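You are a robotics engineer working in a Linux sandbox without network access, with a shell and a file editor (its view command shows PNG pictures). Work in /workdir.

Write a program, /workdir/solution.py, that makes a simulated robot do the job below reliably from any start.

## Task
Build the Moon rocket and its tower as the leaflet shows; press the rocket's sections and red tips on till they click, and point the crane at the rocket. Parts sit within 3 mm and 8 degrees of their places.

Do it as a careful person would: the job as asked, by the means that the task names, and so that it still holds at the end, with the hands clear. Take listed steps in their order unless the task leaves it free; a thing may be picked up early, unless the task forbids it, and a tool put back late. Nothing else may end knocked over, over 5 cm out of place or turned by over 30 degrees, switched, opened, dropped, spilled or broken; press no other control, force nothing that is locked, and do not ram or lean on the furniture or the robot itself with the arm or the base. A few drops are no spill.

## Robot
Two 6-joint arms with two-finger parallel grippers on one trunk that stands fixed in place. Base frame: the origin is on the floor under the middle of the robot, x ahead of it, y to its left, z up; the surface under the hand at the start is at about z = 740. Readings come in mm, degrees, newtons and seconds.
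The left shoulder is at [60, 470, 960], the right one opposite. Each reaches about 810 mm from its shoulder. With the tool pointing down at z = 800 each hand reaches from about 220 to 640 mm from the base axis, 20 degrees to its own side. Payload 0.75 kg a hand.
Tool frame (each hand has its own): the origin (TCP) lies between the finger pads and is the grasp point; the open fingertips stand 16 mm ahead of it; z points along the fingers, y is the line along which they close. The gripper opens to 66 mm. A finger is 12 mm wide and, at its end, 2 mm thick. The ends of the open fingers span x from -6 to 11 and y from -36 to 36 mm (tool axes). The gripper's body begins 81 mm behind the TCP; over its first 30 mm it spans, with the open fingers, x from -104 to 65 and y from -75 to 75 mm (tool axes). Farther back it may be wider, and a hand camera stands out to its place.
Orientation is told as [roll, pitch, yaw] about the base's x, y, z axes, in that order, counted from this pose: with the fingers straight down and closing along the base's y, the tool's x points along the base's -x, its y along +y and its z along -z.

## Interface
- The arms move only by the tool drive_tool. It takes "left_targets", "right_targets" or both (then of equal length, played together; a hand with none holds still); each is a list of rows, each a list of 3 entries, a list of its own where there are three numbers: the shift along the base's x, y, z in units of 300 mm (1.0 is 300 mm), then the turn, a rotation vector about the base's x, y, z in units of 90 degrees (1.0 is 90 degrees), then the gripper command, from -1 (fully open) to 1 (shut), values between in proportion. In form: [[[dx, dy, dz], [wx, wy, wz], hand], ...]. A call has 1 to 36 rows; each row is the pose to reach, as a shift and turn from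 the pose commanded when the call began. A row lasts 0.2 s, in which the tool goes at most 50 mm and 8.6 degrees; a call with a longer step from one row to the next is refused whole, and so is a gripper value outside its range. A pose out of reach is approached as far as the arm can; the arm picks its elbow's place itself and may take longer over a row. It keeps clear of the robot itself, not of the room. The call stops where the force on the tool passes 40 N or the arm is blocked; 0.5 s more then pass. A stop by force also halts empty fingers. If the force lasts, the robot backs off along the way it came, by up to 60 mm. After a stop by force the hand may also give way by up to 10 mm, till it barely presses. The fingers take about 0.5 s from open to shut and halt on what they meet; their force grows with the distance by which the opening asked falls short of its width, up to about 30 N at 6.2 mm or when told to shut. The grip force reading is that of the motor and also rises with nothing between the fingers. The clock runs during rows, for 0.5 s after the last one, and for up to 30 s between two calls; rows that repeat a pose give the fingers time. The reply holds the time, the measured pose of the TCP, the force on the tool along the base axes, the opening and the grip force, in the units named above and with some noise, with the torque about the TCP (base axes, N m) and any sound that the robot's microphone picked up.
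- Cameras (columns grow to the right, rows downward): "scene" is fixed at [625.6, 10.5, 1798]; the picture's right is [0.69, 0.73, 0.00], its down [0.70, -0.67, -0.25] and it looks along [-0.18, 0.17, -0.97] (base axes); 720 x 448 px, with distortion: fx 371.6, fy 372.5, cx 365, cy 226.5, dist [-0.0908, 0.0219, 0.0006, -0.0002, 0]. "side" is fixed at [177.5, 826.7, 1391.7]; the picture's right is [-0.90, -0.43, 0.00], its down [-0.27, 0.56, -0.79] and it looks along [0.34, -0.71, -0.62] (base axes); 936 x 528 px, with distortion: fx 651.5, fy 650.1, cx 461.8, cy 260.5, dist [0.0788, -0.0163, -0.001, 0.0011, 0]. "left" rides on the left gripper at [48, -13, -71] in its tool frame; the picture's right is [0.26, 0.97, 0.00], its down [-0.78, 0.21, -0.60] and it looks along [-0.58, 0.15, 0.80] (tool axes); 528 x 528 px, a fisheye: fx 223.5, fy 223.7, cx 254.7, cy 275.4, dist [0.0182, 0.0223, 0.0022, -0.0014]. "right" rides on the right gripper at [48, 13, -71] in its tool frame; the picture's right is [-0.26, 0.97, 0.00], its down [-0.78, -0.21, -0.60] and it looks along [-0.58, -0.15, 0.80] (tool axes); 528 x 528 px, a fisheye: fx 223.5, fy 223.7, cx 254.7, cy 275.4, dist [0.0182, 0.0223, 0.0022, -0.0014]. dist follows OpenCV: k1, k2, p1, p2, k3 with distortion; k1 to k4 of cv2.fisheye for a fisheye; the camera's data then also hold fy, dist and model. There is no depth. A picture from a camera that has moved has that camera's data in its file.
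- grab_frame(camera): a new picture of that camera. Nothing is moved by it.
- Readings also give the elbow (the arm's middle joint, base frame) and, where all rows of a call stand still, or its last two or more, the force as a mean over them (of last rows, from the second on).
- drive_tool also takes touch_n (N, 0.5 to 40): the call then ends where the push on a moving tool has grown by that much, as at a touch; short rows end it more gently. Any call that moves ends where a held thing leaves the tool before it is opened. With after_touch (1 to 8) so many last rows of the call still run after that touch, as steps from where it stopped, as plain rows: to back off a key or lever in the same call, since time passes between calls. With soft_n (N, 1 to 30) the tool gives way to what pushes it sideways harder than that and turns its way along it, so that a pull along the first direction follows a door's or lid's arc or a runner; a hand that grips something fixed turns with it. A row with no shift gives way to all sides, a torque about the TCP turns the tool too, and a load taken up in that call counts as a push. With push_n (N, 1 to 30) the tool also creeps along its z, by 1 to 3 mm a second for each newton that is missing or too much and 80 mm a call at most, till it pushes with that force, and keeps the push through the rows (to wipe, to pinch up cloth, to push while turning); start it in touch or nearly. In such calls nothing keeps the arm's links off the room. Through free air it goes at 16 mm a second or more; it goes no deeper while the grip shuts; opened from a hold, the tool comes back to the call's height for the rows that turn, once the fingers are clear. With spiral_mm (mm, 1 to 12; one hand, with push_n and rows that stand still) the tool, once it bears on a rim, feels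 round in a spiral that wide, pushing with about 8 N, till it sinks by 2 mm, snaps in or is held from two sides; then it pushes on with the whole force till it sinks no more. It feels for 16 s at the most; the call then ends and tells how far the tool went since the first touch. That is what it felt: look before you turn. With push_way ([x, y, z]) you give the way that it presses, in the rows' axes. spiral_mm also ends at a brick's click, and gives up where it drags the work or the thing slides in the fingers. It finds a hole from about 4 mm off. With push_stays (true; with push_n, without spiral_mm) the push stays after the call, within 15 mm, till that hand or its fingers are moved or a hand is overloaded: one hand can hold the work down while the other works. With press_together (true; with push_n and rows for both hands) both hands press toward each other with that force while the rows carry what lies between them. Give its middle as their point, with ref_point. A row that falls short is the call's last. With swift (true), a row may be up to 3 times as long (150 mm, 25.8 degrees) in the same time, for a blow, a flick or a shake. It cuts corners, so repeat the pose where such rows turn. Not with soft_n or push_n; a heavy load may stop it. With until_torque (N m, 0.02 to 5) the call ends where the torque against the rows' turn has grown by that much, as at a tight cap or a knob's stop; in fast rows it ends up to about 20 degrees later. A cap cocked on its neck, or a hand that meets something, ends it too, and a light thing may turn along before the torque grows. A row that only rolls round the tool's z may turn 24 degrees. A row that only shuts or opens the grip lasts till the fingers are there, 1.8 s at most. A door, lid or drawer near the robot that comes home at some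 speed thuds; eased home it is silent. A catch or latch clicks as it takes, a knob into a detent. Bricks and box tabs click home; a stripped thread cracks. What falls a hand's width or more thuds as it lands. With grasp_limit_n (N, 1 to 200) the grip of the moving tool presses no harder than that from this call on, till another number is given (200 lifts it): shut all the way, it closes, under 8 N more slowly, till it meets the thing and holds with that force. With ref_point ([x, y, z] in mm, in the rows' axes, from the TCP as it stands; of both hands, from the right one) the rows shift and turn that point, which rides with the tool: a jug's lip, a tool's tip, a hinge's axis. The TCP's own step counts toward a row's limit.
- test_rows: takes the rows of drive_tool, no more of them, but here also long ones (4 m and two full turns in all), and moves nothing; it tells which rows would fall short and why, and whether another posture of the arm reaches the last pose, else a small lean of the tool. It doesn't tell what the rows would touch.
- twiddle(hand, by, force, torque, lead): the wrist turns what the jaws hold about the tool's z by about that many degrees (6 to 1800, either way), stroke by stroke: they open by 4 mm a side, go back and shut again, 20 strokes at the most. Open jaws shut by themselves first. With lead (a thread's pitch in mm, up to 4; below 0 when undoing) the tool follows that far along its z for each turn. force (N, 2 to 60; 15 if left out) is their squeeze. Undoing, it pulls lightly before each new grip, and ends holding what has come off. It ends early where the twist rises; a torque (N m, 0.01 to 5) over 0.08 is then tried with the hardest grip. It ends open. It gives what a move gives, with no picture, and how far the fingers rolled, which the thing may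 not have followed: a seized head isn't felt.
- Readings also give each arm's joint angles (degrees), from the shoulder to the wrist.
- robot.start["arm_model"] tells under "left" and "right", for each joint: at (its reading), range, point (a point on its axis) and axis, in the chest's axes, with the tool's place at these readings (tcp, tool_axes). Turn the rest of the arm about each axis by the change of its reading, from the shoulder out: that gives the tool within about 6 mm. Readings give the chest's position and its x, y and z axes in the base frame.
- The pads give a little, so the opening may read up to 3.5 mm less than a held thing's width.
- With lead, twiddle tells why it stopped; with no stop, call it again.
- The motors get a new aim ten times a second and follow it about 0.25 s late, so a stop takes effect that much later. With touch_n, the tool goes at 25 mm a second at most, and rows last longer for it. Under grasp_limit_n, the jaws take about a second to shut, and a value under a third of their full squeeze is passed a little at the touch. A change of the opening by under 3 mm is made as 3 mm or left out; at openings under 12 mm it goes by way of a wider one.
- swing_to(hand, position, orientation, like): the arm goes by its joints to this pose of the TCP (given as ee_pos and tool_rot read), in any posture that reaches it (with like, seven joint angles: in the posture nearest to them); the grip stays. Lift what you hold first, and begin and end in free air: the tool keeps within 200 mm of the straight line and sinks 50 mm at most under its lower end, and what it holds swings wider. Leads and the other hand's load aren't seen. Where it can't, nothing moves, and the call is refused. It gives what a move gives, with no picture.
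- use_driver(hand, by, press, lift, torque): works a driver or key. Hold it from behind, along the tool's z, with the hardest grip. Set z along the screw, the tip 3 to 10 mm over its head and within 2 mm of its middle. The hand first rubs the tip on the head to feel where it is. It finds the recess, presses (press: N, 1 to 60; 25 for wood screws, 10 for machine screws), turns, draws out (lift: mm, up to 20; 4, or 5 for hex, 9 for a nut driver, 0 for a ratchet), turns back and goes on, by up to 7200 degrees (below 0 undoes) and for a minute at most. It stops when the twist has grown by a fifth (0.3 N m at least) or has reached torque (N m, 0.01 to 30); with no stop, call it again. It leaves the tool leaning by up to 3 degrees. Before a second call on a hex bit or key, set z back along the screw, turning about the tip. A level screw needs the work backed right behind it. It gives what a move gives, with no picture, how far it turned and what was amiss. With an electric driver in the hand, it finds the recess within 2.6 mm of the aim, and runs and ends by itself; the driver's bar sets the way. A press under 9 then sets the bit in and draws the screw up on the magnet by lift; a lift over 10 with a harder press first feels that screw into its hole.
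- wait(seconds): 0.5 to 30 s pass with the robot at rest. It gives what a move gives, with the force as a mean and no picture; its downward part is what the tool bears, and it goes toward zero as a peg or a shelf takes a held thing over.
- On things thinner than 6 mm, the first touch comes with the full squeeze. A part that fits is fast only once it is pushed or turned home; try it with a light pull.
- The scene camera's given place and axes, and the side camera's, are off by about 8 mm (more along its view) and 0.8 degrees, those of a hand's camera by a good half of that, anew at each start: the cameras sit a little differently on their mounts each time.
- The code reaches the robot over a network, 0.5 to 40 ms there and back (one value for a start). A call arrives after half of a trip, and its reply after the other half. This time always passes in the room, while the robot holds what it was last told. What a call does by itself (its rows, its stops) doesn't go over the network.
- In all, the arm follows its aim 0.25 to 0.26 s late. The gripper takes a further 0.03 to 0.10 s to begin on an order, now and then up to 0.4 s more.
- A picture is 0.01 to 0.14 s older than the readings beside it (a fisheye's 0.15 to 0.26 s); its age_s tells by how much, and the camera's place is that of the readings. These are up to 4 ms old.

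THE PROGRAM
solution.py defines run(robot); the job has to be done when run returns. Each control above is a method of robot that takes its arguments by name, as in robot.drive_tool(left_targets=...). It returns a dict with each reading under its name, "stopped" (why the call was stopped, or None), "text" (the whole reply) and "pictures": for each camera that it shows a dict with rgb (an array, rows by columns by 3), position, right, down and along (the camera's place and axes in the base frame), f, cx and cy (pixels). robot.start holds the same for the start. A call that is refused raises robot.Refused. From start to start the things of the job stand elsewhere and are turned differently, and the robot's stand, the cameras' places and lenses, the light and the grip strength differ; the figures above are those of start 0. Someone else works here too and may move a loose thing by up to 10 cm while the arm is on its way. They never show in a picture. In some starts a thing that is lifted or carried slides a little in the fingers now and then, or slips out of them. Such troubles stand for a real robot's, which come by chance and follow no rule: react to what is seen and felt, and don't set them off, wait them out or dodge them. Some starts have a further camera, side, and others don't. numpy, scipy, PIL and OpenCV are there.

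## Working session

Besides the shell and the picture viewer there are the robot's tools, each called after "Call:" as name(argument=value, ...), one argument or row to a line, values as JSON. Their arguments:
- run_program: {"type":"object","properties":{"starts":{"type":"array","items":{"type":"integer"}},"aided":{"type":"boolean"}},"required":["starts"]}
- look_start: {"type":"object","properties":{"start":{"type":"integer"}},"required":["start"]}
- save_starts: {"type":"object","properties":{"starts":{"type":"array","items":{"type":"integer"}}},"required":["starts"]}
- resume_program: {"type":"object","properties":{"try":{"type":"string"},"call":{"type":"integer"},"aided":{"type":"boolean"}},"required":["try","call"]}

Start 0 reads:
time: 0.0
left_ee_pos: [351.2, 226.9, 1042.4]
left_tool_rot: [0.8, 0.9, -0.1]
left_wrist_force: [-0.9, 1.2, 0.6]
left_ft_torque: [0.0, 0.02, 0.0]
left_gripper_width: 66.0
left_grasp_force: 0.1
left_joint angles: [39.9, 4.7, 0.0, 87.6, 0.0, 89.0, 39.7]
left_elbow: [124.0, 416.0, 1254.0]
right_ee_pos: [349.4, -26.5, 953.9]
right_tool_rot: [-1.2, 0.8, 0.5]
right_wrist_force: [0.8, 0.1, 0.2]
right_ft_torque: [0.03, -0.02, 0.02]
right_gripper_width: 66.0
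right_grasp_force: 0.0
right_joint angles: [56.8, 38.9, 0.0, 51.6, 0.1, 91.0, 56.3]
right_elbow: [187.8, -273.9, 1156.1]
chest position: [-0.1, -0.1, 960.0]
chest axes: [[1.0, 0.0, 0.0], [0.0, 1.0, 0.0], [0.0, 0.0, 1.0]]
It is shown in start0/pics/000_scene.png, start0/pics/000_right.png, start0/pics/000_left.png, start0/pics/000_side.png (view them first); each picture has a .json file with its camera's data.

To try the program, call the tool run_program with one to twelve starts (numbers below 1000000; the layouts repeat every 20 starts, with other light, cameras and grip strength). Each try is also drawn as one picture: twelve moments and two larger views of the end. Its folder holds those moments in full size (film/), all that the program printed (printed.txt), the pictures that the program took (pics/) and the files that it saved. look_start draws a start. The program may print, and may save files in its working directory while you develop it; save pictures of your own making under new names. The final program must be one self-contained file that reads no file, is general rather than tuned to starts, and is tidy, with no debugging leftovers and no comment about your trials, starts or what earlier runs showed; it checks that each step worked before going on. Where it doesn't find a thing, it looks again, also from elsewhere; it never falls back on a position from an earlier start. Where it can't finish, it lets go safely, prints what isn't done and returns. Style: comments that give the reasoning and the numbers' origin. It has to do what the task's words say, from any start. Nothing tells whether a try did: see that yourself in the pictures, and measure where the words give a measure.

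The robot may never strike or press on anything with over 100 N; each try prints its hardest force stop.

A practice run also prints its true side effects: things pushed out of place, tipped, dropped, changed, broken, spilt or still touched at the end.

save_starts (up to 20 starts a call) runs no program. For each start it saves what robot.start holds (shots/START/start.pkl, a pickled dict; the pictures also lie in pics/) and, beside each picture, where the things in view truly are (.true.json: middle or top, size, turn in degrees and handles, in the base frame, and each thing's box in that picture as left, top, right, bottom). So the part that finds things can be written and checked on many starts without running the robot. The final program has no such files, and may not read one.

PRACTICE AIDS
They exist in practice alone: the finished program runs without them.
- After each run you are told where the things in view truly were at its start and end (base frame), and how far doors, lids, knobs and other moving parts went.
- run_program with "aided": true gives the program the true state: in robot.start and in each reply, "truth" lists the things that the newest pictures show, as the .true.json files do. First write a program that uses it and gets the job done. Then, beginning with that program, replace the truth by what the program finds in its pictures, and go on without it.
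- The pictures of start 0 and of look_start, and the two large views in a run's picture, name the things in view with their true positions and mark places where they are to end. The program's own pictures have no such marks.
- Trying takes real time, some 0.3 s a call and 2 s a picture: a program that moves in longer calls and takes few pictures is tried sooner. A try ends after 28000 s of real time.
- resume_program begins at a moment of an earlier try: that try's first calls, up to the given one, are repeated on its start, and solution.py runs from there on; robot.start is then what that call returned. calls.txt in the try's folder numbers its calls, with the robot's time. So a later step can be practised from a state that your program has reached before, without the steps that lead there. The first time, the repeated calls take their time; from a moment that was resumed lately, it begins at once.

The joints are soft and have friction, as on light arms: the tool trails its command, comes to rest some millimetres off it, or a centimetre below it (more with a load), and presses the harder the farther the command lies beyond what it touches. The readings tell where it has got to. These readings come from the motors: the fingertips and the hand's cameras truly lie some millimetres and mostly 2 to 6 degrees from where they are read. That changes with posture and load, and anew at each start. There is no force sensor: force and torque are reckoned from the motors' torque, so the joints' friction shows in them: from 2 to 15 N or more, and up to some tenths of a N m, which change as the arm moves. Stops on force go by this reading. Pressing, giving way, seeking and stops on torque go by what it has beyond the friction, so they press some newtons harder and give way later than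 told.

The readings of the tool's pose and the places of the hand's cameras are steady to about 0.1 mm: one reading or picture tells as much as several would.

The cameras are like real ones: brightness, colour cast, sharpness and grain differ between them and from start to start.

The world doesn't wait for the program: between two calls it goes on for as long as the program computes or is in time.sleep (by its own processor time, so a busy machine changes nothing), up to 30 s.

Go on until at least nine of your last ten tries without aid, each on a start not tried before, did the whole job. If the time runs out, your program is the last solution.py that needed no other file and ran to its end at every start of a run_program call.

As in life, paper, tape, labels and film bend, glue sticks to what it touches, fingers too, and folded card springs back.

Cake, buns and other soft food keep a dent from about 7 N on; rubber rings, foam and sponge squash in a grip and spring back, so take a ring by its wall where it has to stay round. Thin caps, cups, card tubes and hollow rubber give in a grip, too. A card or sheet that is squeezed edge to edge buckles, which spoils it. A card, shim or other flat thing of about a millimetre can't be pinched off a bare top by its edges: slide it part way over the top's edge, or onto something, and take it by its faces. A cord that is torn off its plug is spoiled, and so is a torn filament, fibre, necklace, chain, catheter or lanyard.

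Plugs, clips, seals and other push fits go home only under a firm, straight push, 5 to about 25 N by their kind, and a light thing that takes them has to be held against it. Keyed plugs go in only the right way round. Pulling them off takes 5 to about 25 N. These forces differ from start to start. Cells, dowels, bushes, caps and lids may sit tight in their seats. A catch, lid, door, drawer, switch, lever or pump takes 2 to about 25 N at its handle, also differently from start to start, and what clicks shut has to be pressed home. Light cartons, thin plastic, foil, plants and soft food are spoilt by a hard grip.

```bash
cd /workdir; ls -laR . | head -50; for f in start0/pics/*.json; do echo $f; cat $f; echo; done; nproc; free -g; python3 -V; pip list 2>/dev/null
```

```text
.:
total 16
drwxr-xr-x  4 agent agent 4096 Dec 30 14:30 .
drwxr-xr-x 22 root  root  4096 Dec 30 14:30 ..
drwxr-xr-x  2 agent agent 4096 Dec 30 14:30 pics
drwxr-xr-x  3 agent agent 4096 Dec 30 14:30 start0

./pics:
total 8
drwxr-xr-x 2 agent agent 4096 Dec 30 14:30 .
drwxr-xr-x 4 agent agent 4096 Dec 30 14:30 ..

./start0:
total 12
drwxr-xr-x 3 agent agent 4096 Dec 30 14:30 .
drwxr-xr-x 4 agent agent 4096 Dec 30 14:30 ..
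drwxr-xr-x 2 agent agent 4096 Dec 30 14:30 pics

./start0/pics:
total 1968
drwxr-xr-x 2 agent agent   4096 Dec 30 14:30 .
drwxr-xr-x 3 agent agent   4096 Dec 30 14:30 ..
-rw-r--r-- 1 agent agent    272 Jan  1  1970 000_left.json
-rw-r--r-- 1 agent agent 336091 Jan  1  1970 000_left.png
-rw-r--r-- 1 agent agent    274 Jan  1  1970 000_right.json
-rw-r--r-- 1 agent agent 386274 Jan  1  1970 000_right.png
-rw-r--r-- 1 agent agent    272 Jan  1  1970 000_scene.json
-rw-r--r-- 1 agent agent 534045 Jan  1  1970 000_scene.png
-rw-r--r-- 1 agent agent    275 Jan  1  1970 000_side.json
-rw-r--r-- 1 agent agent 720975 Jan  1  1970 000_side.png
start0/pics/000_left.json
{"position": [303.7, 213.3, 1113.6], "right": [-0.2555, 0.9666, 0.0194], "down": [0.7865, 0.1961, 0.5856], "along": [0.5624, 0.1648, -0.8103], "f": 223.5, "cx": 254.7, "cy": 275.4, "fy": 223.7, "dist": [0.0182, 0.0223, 0.0022, -0.0014], "model": "fisheye", "age_s": 0.182}
start0/pics/000_right.json
{"position": [301.1, -12.5, 1024.8], "right": [0.2456, 0.9691, -0.0233], "down": [0.7874, -0.1854, 0.5879], "along": [0.5655, -0.1627, -0.8085], "f": 223.5, "cx": 254.7, "cy": 275.4, "fy": 223.7, "dist": [0.0182, 0.0223, 0.0022, -0.0014], "model": "fisheye", "age_s": 0.225}
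start0/pics/000_scene.json
{"position": [625.6, 10.5, 1798.0], "right": [0.6883, 0.7254, 0.0], "down": [0.7028, -0.6669, -0.2476], "along": [-0.1796, 0.1704, -0.9689], "f": 371.6, "cx": 365.0, "cy": 226.5, "fy": 372.5, "dist": [-0.0908, 0.0219, 0.0006, -0.0002, 0], "model": "radial", "age_s": 0.05}
start0/pics/000_side.json
{"position": [177.5, 826.7, 1391.7], "right": [-0.9025, -0.4306, 0.0], "down": [-0.2667, 0.5588, -0.7852], "along": [0.3382, -0.7087, -0.6192], "f": 651.5, "cx": 461.8, "cy": 260.5, "fy": 650.1, "dist": [0.0788, -0.0163, -0.001, 0.0011, 0], "model": "radial", "age_s": 0.023}
2
               total        used        free      shared  buff/cache   available
Mem:               3           0           3           0           0           3
Swap:              0           0           0
Python 3.13.15
```

View /workdir/start0/pics/000_scene.png

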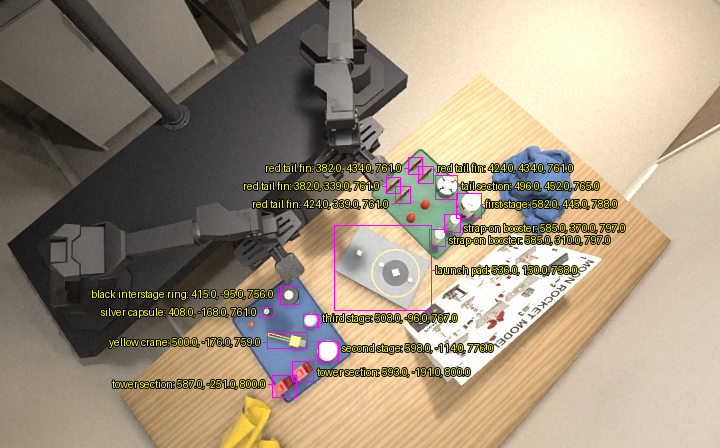

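View /workdir/start0/pics/000_right.png

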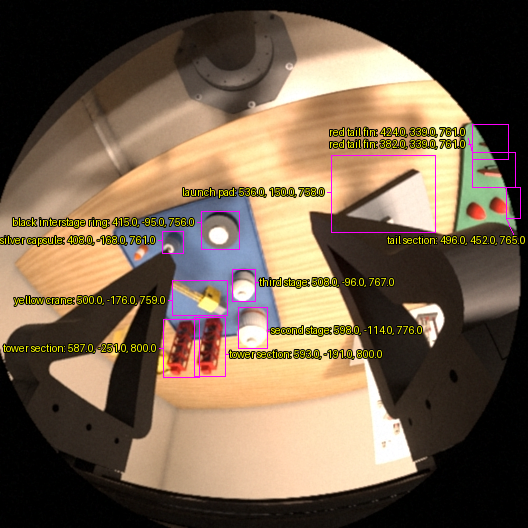

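View /workdir/start0/pics/000_left.png

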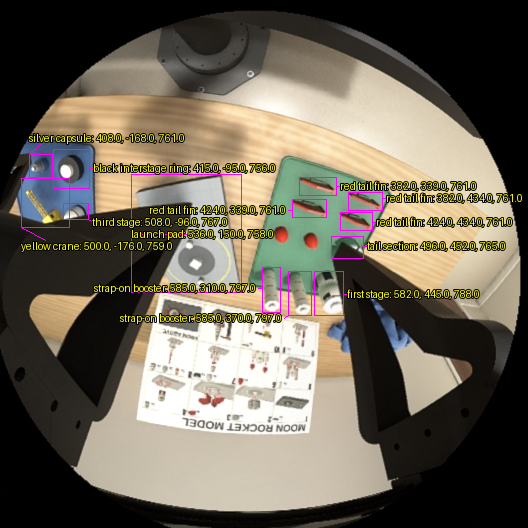

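View /workdir/start0/pics/000_side.png

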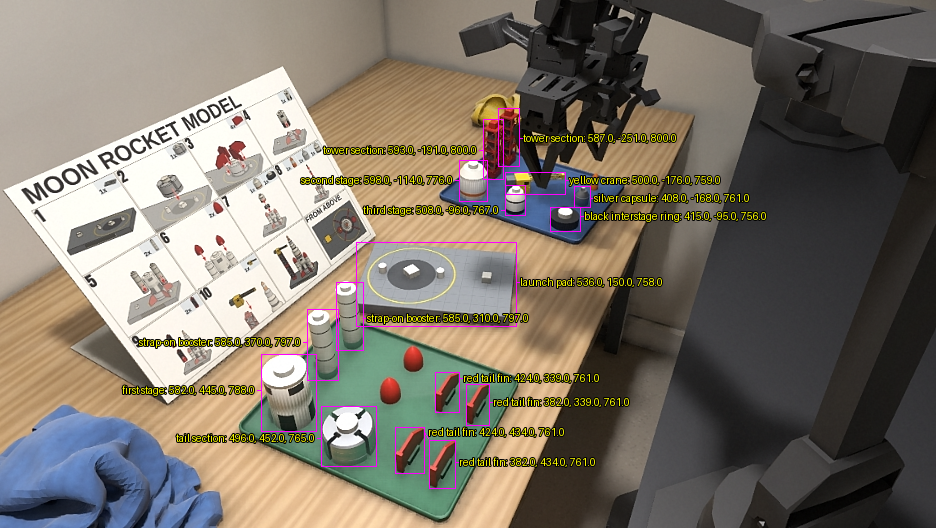

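Call:
save_starts(
  starts=[0,1,2,3,4,5,6,7,8,9,10,11,12,13,14,15,16,17,18,19],
)

```text
shots/0: start.pkl, pics/000_scene.true.json, pics/000_right.true.json, pics/000_left.true.json, pics/000_side.true.json
shots/1: start.pkl, pics/000_scene.true.json, pics/000_right.true.json, pics/000_left.true.json, pics/000_side.true.json
shots/2: start.pkl, pics/000_scene.true.json, pics/000_right.true.json, pics/000_left.true.json, pics/000_side.true.json
shots/3: start.pkl, pics/000_scene.true.json, pics/000_right.true.json, pics/000_left.true.json, pics/000_side.true.json
shots/4: start.pkl, pics/000_scene.true.json, pics/000_right.true.json, pics/000_left.true.json, pics/000_side.true.json
shots/5: start.pkl, pics/000_scene.true.json, pics/000_right.true.json, pics/000_left.true.json, pics/000_side.true.json
shots/6: start.pkl, pics/000_scene.true.json, pics/000_right.true.json, pics/000_left.true.json, pics/000_side.true.json
shots/7: start.pkl, pics/000_scene.true.json, pics/000_right.true.json, pics/000_left.true.json, pics/000_side.true.json
shots/8: start.pkl, pics/000_scene.true.json, pics/000_right.true.json, pics/000_left.true.json, pics/000_side.true.json
shots/9: start.pkl, pics/000_scene.true.json, pics/000_right.true.json, pics/000_left.true.json, pics/000_side.true.json
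shots/10: start.pkl, pics/000_scene.true.json, pics/000_right.true.json, pics/000_left.true.json, pics/000_side.true.json
shots/11: start.pkl, pics/000_scene.true.json, pics/000_right.true.json, pics/000_left.true.json, pics/000_side.true.json
shots/12: start.pkl, pics/000_scene.true.json, pics/000_right.true.json, pics/000_left.true.json, pics/000_side.true.json
shots/13: start.pkl, pics/000_scene.true.json, pics/000_right.true.json, pics/000_left.true.json, pics/000_side.true.json
shots/14: start.pkl, pics/000_scene.true.json, pics/000_right.true.json, pics/000_left.true.json, pics/000_side.true.json
shots/15: start.pkl, pics/000_scene.true.json, pics/000_right.true.json, pics/000_left.true.json, pics/000_side.true.json
shots/16: start.pkl, pics/000_scene.true.json, pics/000_right.true.json, pics/000_left.true.json, pics/000_side.true.json
shots/17: start.pkl, pics/000_scene.true.json, pics/000_right.true.json, pics/000_left.true.json, pics/000_side.true.json
shots/18: start.pkl, pics/000_scene.true.json, pics/000_right.true.json, pics/000_left.true.json, pics/000_side.true.json
shots/19: start.pkl, pics/000_scene.true.json, pics/000_right.true.json, pics/000_left.true.json, pics/000_side.true.json
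```

```bash
cd /workdir; python3 -c "
import numpy, scipy, cv2, PIL; print(numpy.__version__, scipy.__version__, cv2.__version__, PIL.__version__)
import pkgutil; print([m.name for m in pkgutil.iter_modules() if not m.name.startswith('_')][-80:])"; which gcc g++ cc
```

```text
2.3.5 1.16.1 4.12.0 12.3.0
['socket', 'socketserver', 'sqlite3', 'sre_compile', 'sre_constants', 'sre_parse', 'ssl', 'stat', 'statistics', 'string', 'stringprep', 'struct', 'subprocess', 'symtable', 'sysconfig', 'tabnanny', 'tarfile', 'tempfile', 'test', 'textwrap', 'this', 'threading', 'timeit', 'tkinter', 'token', 'tokenize', 'tomllib', 'trace', 'traceback', 'tracemalloc', 'tty', 'turtle', 'turtledemo', 'types', 'typing', 'unittest', 'urllib', 'uuid', 'venv', 'warnings', 'wave', 'weakref', 'webbrowser', 'wsgiref', 'xml', 'xmlrpc', 'zipapp', 'zipfile', 'zipimport', 'zoneinfo', 'array', 'binascii', 'cmath', 'fcntl', 'grp', 'math', 'mmap', 'pyexpat', 'readline', 'resource', 'select', 'syslog', 'termios', 'unicodedata', 'xxlimited', 'xxlimited_35', 'xxsubtype', 'zlib', 'OpenGL', 'PIL', 'absl', 'etils', 'fsspec', 'glfw', 'importlib_resources', 'mujoco', 'numpy', 'scipy', 'typing_extensions', 'zipp']which: no gcc in (/usr/local/sbin:/usr/local/bin:/usr/sbin:/usr/bin:/sbin:/bin)
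which: no g++ in (/usr/local/sbin:/usr/local/bin:/usr/sbin:/usr/bin:/sbin:/bin)
which: no cc in (/usr/local/sbin:/usr/local/bin:/usr/sbin:/usr/bin:/sbin:/bin)
```

```bash
cd /workdir; ls -R shots/0; cat shots/0/pics/000_scene.true.json; echo; cat shots/0/pics/000_side.true.json; python3 -c "
import pickle
s=pickle.load(open('shots/0/start.pkl','rb'))
for k,v in s.items():
    if k=='pictures':
        for c,p in v.items(): print(c,{a:(b if a!='rgb' else b.shape) for a,b in p.items()})
    else: print(k,repr(v))
"
```

```text
shots/0:
pics
start.pkl

shots/0/pics:
000_left.json
000_left.png
000_left.true.json
000_right.json
000_right.png
000_right.true.json
000_scene.json
000_scene.png
000_scene.true.json
000_side.json
000_side.png
000_side.true.json
{"time_s": 0.0, "things": [{"name": "launch pad", "centre": [536.0, 150.0, 758.0], "size": [230.0, 150.0, 36.0], "yaw": 18.0, "tilt": 0, "foot_top_z": [740.0, 776.0], "box": [334, 225, 431, 310]}, {"name": "tail section", "centre": [496.0, 452.0, 765.0], "size": [60.0, 60.0, 43.0], "yaw": 78.0, "tilt": 0, "foot_top_z": [744.0, 787.0], "box": [435, 175, 457, 199]}, {"name": "red tail fin", "centre": [382.0, 434.0, 761.0], "size": [54.0, 8.0, 33.0], "yaw": -90.0, "tilt": 0, "foot_top_z": [744.0, 777.0], "box": [408, 157, 422, 174]}, {"name": "red tail fin", "centre": [382.0, 339.0, 761.0], "size": [54.0, 8.0, 33.0], "yaw": -90.0, "tilt": 0, "foot_top_z": [744.0, 777.0], "box": [386, 177, 400, 193]}, {"name": "red tail fin", "centre": [424.0, 434.0, 761.0], "size": [54.0, 8.0, 33.0], "yaw": -90.0, "tilt": 0, "foot_top_z": [744.0, 777.0], "box": [418, 166, 433, 183]}, {"name": "red tail fin", "centre": [424.0, 339.0, 761.0], "size": [54.0, 8.0, 33.0], "yaw": -90.0, "tilt": 0, "foot_top_z": [744.0, 777.0], "box": [395, 186, 410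, 203]}, {"name": "strap-on booster", "centre": [585.0, 370.0, 797.0], "size": [26.0, 26.0, 106.0], "yaw": -90.0, "tilt": 0, "foot_top_z": [744.0, 850.0], "box": [444, 214, 460, 232]}, {"name": "tower section", "centre": [593.0, -191.0, 800.0], "size": [27.0, 27.0, 112.0], "yaw": -96.0, "tilt": 0, "foot_top_z": [744.0, 856.0], "box": [292, 361, 313, 381]}, {"name": "strap-on booster", "centre": [585.0, 310.0, 797.0], "size": [26.0, 26.0, 106.0], "yaw": -90.0, "tilt": 0, "foot_top_z": [744.0, 850.0], "box": [429, 229, 445, 246]}, {"name": "tower section", "centre": [587.0, -251.0, 800.0], "size": [27.0, 27.0, 112.0], "yaw": -96.0, "tilt": 0, "foot_top_z": [744.0, 856.0], "box": [272, 375, 296, 397]}, {"name": "yellow crane", "centre": [500.0, -176.0, 759.0], "size": [109.0, 26.0, 30.0], "yaw": -147.0, "tilt": 0, "foot_top_z": [744.0, 774.0], "box": [267, 332, 307, 348]}, {"name": "first stage", "centre": [582.0, 445.0, 788.0], "size": [49.0, 49.0, 89.0], "yaw": -90.0, "tilt": 0, "foot_top_z": [744.0, 833.0], "box": [456, 193, 481, 218]}, {"name": "black interstage ring", "centre": [415.0, -95.0, 756.0], "size": [49.0, 49.0, 25.0], "yaw": -96.0, "tilt": 0, "foot_top_z": [744.0, 769.0], "box": [280, 286, 299, 304]}, {"name": "second stage", "centre": [598.0, -114.0, 776.0], "size": [49.0, 49.0, 65.0], "yaw": -96.0, "tilt": 0, "foot_top_z": [744.0, 809.0], "box": [318, 341, 338, 361]}, {"name": "third stage", "centre": [508.0, -96.0, 767.0], "size": [34.0, 34.0, 47.0], "yaw": -96.0, "tilt": 0, "foot_top_z": [744.0, 791.0], "box": [303, 314, 318, 327]}, {"name": "silver capsule", "centre": [408.0, -168.0, 761.0], "size": [25.0, 25.0, 34.0], "yaw": -96.0, "tilt": 0, "foot_top_z": [744.0, 778.0], "box": [263, 307, 273, 317]}]}
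{"time_s": 0.0, "things": [{"name": "launch pad", "centre": [536.0, 150.0, 758.0], "size": [230.0, 150.0, 36.0], "yaw": 18.0, "tilt": 0, "foot_top_z": [740.0, 776.0], "box": [356, 242, 516, 326]}, {"name": "tail section", "centre": [496.0, 452.0, 765.0], "size": [60.0, 60.0, 43.0], "yaw": 78.0, "tilt": 0, "foot_top_z": [744.0, 787.0], "box": [321, 406, 376, 466]}, {"name": "red tail fin", "centre": [382.0, 434.0, 761.0], "size": [54.0, 8.0, 33.0], "yaw": -90.0, "tilt": 0, "foot_top_z": [744.0, 777.0], "box": [429, 440, 455, 488]}, {"name": "red tail fin", "centre": [382.0, 339.0, 761.0], "size": [54.0, 8.0, 33.0], "yaw": -90.0, "tilt": 0, "foot_top_z": [744.0, 777.0], "box": [466, 384, 489, 425]}, {"name": "red tail fin", "centre": [424.0, 434.0, 761.0], "size": [54.0, 8.0, 33.0], "yaw": -90.0, "tilt": 0, "foot_top_z": [744.0, 777.0], "box": [395, 427, 424, 473]}, {"name": "red tail fin", "centre": [424.0, 339.0, 761.0], "size": [54.0, 8.0, 33.0], "yaw": -90.0, "tilt": 0, "foot_top_z": [744.0, 777.0], "box": [435, 372, 459, 412]}, {"name": "strap-on booster", "centre": [585.0, 370.0, 797.0], "size": [26.0, 26.0, 106.0], "yaw": -90.0, "tilt": 0, "foot_top_z": [744.0, 850.0], "box": [307, 309, 338, 380]}, {"name": "tower section", "centre": [593.0, -191.0, 800.0], "size": [27.0, 27.0, 112.0], "yaw": -96.0, "tilt": 0, "foot_top_z": [744.0, 856.0], "box": [483, 119, 503, 179]}, {"name": "strap-on booster", "centre": [585.0, 310.0, 797.0], "size": [26.0, 26.0, 106.0], "yaw": -90.0, "tilt": 0, "foot_top_z": [744.0, 850.0], "box": [336, 282, 363, 350]}, {"name": "tower section", "centre": [587.0, -251.0, 800.0], "size": [27.0, 27.0, 112.0], "yaw": -96.0, "tilt": 0, "foot_top_z": [744.0, 856.0], "box": [498, 108, 519, 166]}, {"name": "yellow crane", "centre": [500.0, -176.0, 759.0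], "size": [109.0, 26.0, 30.0], "yaw": -147.0, "tilt": 0, "foot_top_z": [744.0, 774.0], "box": [505, 172, 565, 194]}, {"name": "first stage", "centre": [582.0, 445.0, 788.0], "size": [49.0, 49.0, 89.0], "yaw": -90.0, "tilt": 0, "foot_top_z": [744.0, 833.0], "box": [261, 354, 316, 431]}, {"name": "black interstage ring", "centre": [415.0, -95.0, 756.0], "size": [49.0, 49.0, 25.0], "yaw": -96.0, "tilt": 0, "foot_top_z": [744.0, 769.0], "box": [550, 207, 580, 231]}, {"name": "second stage", "centre": [598.0, -114.0, 776.0], "size": [49.0, 49.0, 65.0], "yaw": -96.0, "tilt": 0, "foot_top_z": [744.0, 809.0], "box": [459, 160, 487, 201]}, {"name": "third stage", "centre": [508.0, -96.0, 767.0], "size": [34.0, 34.0, 47.0], "yaw": -96.0, "tilt": 0, "foot_top_z": [744.0, 791.0], "box": [505, 185, 525, 215]}, {"name": "silver capsule", "centre": [408.0, -168.0, 761.0], "size": [25.0, 25.0, 34.0], "yaw": -96.0, "tilt": 0, "foot_top_z": [744.0, 778.0], "box": [574, 186, 590, 207]}]}stopped None
text 'time: 0.0\nleft_ee_pos: [351.2, 226.9, 1042.4]\nleft_tool_rot: [0.8, 0.9, -0.1]\nleft_wrist_force: [-0.9, 1.2, 0.6]\nleft_ft_torque: [0.0, 0.02, 0.0]\nleft_gripper_width: 66.0\nleft_grasp_force: 0.1\nleft_joint angles: [39.9, 4.7, 0.0, 87.6, 0.0, 89.0, 39.7]\nleft_elbow: [124.0, 416.0, 1254.0]\nright_ee_pos: [349.4, -26.5, 953.9]\nright_tool_rot: [-1.2, 0.8, 0.5]\nright_wrist_force: [0.8, 0.1, 0.2]\nright_ft_torque: [0.03, -0.02, 0.02]\nright_gripper_width: 66.0\nright_grasp_force: 0.0\nright_joint angles: [56.8, 38.9, 0.0, 51.6, 0.1, 91.0, 56.3]\nright_elbow: [187.8, -273.9, 1156.1]\nchest position: [-0.1, -0.1, 960.0]\nchest axes: [[1.0, 0.0, 0.0], [0.0, 1.0, 0.0], [0.0, 0.0, 1.0]]'
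time 0.0
left_ee_pos [351.2, 226.9, 1042.4]
left_tool_rot [0.8, 0.9, -0.1]
left_wrist_force [-0.9, 1.2, 0.6]
left_ft_torque [0.0, 0.02, 0.0]
left_gripper_width 66.0
left_grasp_force 0.1
left_joint angles [39.9, 4.7, 0.0, 87.6, 0.0, 89.0, 39.7]
left_elbow [124.0, 416.0, 1254.0]
right_ee_pos [349.4, -26.5, 953.9]
right_tool_rot [-1.2, 0.8, 0.5]
right_wrist_force [0.8, 0.1, 0.2]
right_ft_torque [0.03, -0.02, 0.02]
right_gripper_width 66.0
right_grasp_force 0.0
right_joint angles [56.8, 38.9, 0.0, 51.6, 0.1, 91.0, 56.3]
right_elbow [187.8, -273.9, 1156.1]
chest position [-0.1, -0.1, 960.0]
chest axes [[1.0, 0.0, 0.0], [0.0, 1.0, 0.0], [0.0, 0.0, 1.0]]
scene {'position': array([ 625.6,   10.5, 1798. ]), 'right': array([0.6883, 0.7254, 0.    ]), 'down': array([ 0.7028, -0.6669, -0.2476]), 'along': array([-0.1796,  0.1704, -0.9689]), 'f': 371.6, 'cx': 365.0, 'cy': 226.5, 'fy': 372.5, 'dist': array([-0.0908,  0.0219,  0.0006, -0.0002,  0.    ]), 'model': 'radial', 'age_s': 0.05, 'rgb': (448, 720, 3)}
right {'position': array([ 301.1,  -12.5, 1024.8]), 'right': array([ 0.2456,  0.9691, -0.0233]), 'down': array([ 0.7874, -0.1854,  0.5879]), 'along': array([ 0.5655, -0.1627, -0.8085]), 'f': 223.5, 'cx': 254.7, 'cy': 275.4, 'fy': 223.7, 'dist': array([ 0.0182,  0.0223,  0.0022, -0.0014]), 'model': 'fisheye', 'age_s': 0.225, 'rgb': (528, 528, 3)}
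left {'position': array([ 303.7,  213.3, 1113.6]), 'right': array([-0.2555,  0.9666,  0.0194]), 'down': array([0.7865, 0.1961, 0.5856]), 'along': array([ 0.5624,  0.1648, -0.8103]), 'f': 223.5, 'cx': 254.7, 'cy': 275.4, 'fy': 223.7, 'dist': array([ 0.0182,  0.0223,  0.0022, -0.0014]), 'model': 'fisheye', 'age_s': 0.182, 'rgb': (528, 528, 3)}
side {'position': array([ 177.5,  826.7, 1391.7]), 'right': array([-0.9025, -0.4306,  0.    ]), 'down': array([-0.2667,  0.5588, -0.7852]), 'along': array([ 0.3382, -0.7087, -0.6192]), 'f': 651.5, 'cx': 461.8, 'cy': 260.5, 'fy': 650.1, 'dist': array([ 0.0788, -0.0163, -0.001 ,  0.0011,  0.    ]), 'model': 'radial', 'age_s': 0.023, 'rgb': (528, 936, 3)}
arm_model {'left': {'at': [39.86, 4.7, 0.01, 87.6, 0.02, 88.96, 39.73], 'range': [[-175.0, 175.0], [-104.0, 70.0], [0.0, 0.0], [2.0, 178.0], [-175.0, 175.0], [-105.0, 126.0], [-175.0, 175.0]], 'point': [[60.0, 470.0, -48.1], [60.0, 470.0, 0.0], [60.0, 470.0, 0.0], [124.4, 416.2, 294.1], [277.8, 288.1, 286.1], [354.5, 224.1, 282.1], [352.7, 225.6, 177.3]], 'axis': [[0.0, 0.0, -1.0], [0.6409, 0.7676, 0.0], [0.0, 0.0, 0.0], [0.6409, 0.7676, 0.0], [-0.767, 0.6404, 0.0402], [0.6409, 0.7677, -0.0003], [0.0171, -0.014, 0.9998]], 'slides': [False, False, False, False, False, False, False], 'tcp': [351.2, 226.9, 82.4], 'tool_axes': [[-0.9999, 0.0013, 0.0164], [0.0015, 0.9999, 0.0139], [-0.0163, 0.014, -0.9998]]}, 'right': {'at': [56.83, 38.88, 0.0, 51.61, 0.08, 91.0, 56.25], 'range': [[-175.0, 175.0], [-104.0, 70.0], [0.0, 0.0], [2.0, 178.0], [-175.0, 175.0], [-105.0, 126.0], [-175.0, 175.0]], 'point': [[60.0, -470.0, -48.0], [60.0, -470.0, 0.0], [60.0, -470.0, 0.0], [188.4, -273.6, 196.2], [297.8, -106.2, 194.4], [352.5, -22.5, 193.6], [350.9, -24.7, 88.9]], 'axis': [[0.0, 0.0, 1.0], [-0.8371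, 0.5471, 0.0], [0.0, 0.0, 0.0], [-0.8371, 0.5471, 0.0], [0.5471, 0.837, -0.0086], [-0.837, 0.5471, 0.0014], [-0.0154, -0.0211, -0.9997]], 'slides': [False, False, False, False, False, False, False], 'tcp': [349.5, -26.7, -6.1], 'tool_axes': [[-0.9998, -0.0091, 0.0148], [-0.0095, 0.9997, -0.0209], [-0.0146, -0.0211, -0.9997]]}}
```

```bash
cd /workdir; mkdir -p v; python3 -c "
import cv2, numpy as np, os, pickle
for g in range(0,20,4):
    ims=[cv2.imread(f'shots/{i}/pics/000_scene.png') for i in range(g,g+4)]
    print([im.shape for im in ims])
    H=max(im.shape[0] for im in ims); W=max(im.shape[1] for im in ims)
    ims=[cv2.copyMakeBorder(im,0,H-im.shape[0],0,W-im.shape[1],0) for im in ims]
    cv2.imwrite(f'v/scene{g}.png',np.vstack([np.hstack(ims[:2]),np.hstack(ims[2:])]))
for i in range(20):
    s=pickle.load(open(f'shots/{i}/start.pkl','rb'))
    print(i,s['left_ee_pos'],s['right_ee_pos'],s['chest position'],s['pictures']['scene']['position'],s['pictures']['side']['position'],s['pictures']['left']['f'],s['pictures']['left']['cx'],s['pictures']['left']['cy'],s['pictures']['right']['f'])
im=cv2.imread('shots/0/pics/000_side.png')
cv2.imwrite('v/leaf0.png',cv2.resize(im[50:420,0:400],None,fx=3.5,fy=3.5,interpolation=cv2.INTER_CUBIC))
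"
```

```text
[(448, 720, 3), (448, 720, 3), (448, 720, 3), (448, 720, 3)]
[(448, 720, 3), (448, 720, 3), (448, 720, 3), (448, 720, 3)]
[(448, 720, 3), (448, 720, 3), (448, 720, 3), (448, 720, 3)]
[(448, 720, 3), (448, 720, 3), (448, 720, 3), (448, 720, 3)]
[(448, 720, 3), (448, 720, 3), (448, 720, 3), (448, 720, 3)]
0 [351.2, 226.9, 1042.4] [349.4, -26.5, 953.9] [-0.1, -0.1, 960.0] [ 625.6   10.5 1798. ] [ 177.5  826.7 1391.7] 223.5 254.7 275.4 223.5
1 [344.4, 237.4, 1084.5] [276.2, -84.0, 1065.7] [0.1, -0.1, 960.1] [ 212.1  -62.1 1759.7] [ 562.8  689.9 1457.9] 223.5 254.7 275.4 223.5
2 [317.5, 155.9, 1028.7] [341.9, -84.5, 1012.7] [0.1, 0.1, 960.0] [ 538.2   12.9 1766. ] [-486.7  989.4 1932.6] 223.5 254.7 275.4 223.5
3 [278.9, 76.9, 1059.5] [364.0, -204.2, 1047.5] [-0.2, 0.2, 960.2] [ 287.7   99.6 1781.2] [-523.2  948.4 1854.6] 223.5 254.7 275.4 223.5
4 [310.7, 169.6, 1049.3] [333.6, -115.0, 1025.1] [-0.1, 0.0, 960.1] [ 359.6  349.8 1758.1] [ 959.7 -402.6 1588.9] 223.5 254.7 275.4 223.5
5 [334.0, 117.4, 1042.0] [391.4, -259.2, 1040.7] [-0.1, 0.0, 959.9] [ 129.1  380.6 2087.4] [ 577.7  631.3 1527.2] 223.5 254.7 275.4 223.5
6 [404.5, 250.4, 1020.7] [391.0, -143.6, 955.5] [-0.0, -0.1, 959.9] [ 237.5  349.7 1744. ] [ 888.5  523.4 1475.9] 223.5 254.7 275.4 223.5
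7 [342.2, 87.4, 987.5] [375.7, -180.9, 1007.5] [0.0, 0.2, 960.1] [ 634.5 -164.1 1733. ] [-260.6  970.1 1950.3] 223.5 254.7 275.4 223.5
8 [333.5, 251.9, 1085.9] [285.1, -38.7, 1040.5] [0.0, -0.2, 960.0] [ 306.2 -179.3 1722. ] [ 277.6  766.6 1467.1] 223.5 254.7 275.4 223.5
9 [298.6, 191.3, 1086.0] [332.8, -116.1, 1010.3] [-0.0, 0.1, 960.0] [ 427.4  379.4 1758.6] [-202.1 -427.2 1402.4] 223.5 254.7 275.4 223.5
10 [347.3, 325.5, 1014.6] [349.9, -22.8, 953.6] [-0.1, -0.1, 960.1] [ 530.7  -45.3 1762.2] [-389.4  900.9 2081.9] 223.5 254.7 275.4 223.5
11 [347.8, 231.3, 1020.4] [342.2, -81.6, 979.5] [-0.2, 0.2, 960.0] [ 769.9   59.1 1775.4] [ 406.4  842.2 1439.2] 223.5 254.7 275.4 223.5
12 [344.9, 305.0, 987.0] [348.7, -36.0, 954.2] [-0.0, -0.1, 959.9] [ 731.8  731.7 1497.4] [-483.4 1270.6 1797.4] 223.5 254.7 275.4 223.5
13 [371.5, 191.0, 1012.9] [275.7, -85.0, 1056.5] [-0.0, -0.1, 959.9] [ 132.6 -323.6 2049.5] [ 554.3 1049.7 1587.9] 223.5 254.7 275.4 223.5
14 [383.0, 369.7, 1050.1] [349.8, -27.5, 954.0] [0.1, 0.1, 959.9] [ 424.4  -59.6 2188.7] [-467.8 1077.9 2010.1] 223.5 254.7 275.4 223.5
15 [346.0, 70.7, 992.8] [405.8, -229.1, 1021.2] [0.0, 0.2, 960.1] [ 556.9  195.9 1755.9] [ 217.   685.4 1405.3] 223.5 254.7 275.4 223.5
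16 [373.7, 185.5, 981.2] [276.5, -83.5, 1081.5] [0.0, -0.0, 960.0] [ 572.2  251.1 1740.5] [  35.   620.8 1904.8] 223.5 254.7 275.4 223.5
17 [270.1, 104.7, 1074.4] [317.1, -156.6, 1045.0] [0.2, -0.1, 960.2] [ 489.9 -145.4 1835.9] [ 274.2  771.2 1380.7] 223.5 254.7 275.4 223.5
18 [408.4, 293.4, 1013.9] [335.5, -108.1, 1027.8] [-0.1, -0.1, 960.0] [ 475.9 -131.2 2123.5] [  15.3  731.1 1870.9] 223.5 254.7 275.4 223.5
19 [373.3, 265.2, 1005.8] [285.0, -42.9, 1085.2] [-0.1, 0.0, 960.0] [ 587.8  430.6 2109.4] [-301.5  968.9 2200.3] 223.5 254.7 275.4 223.5
```

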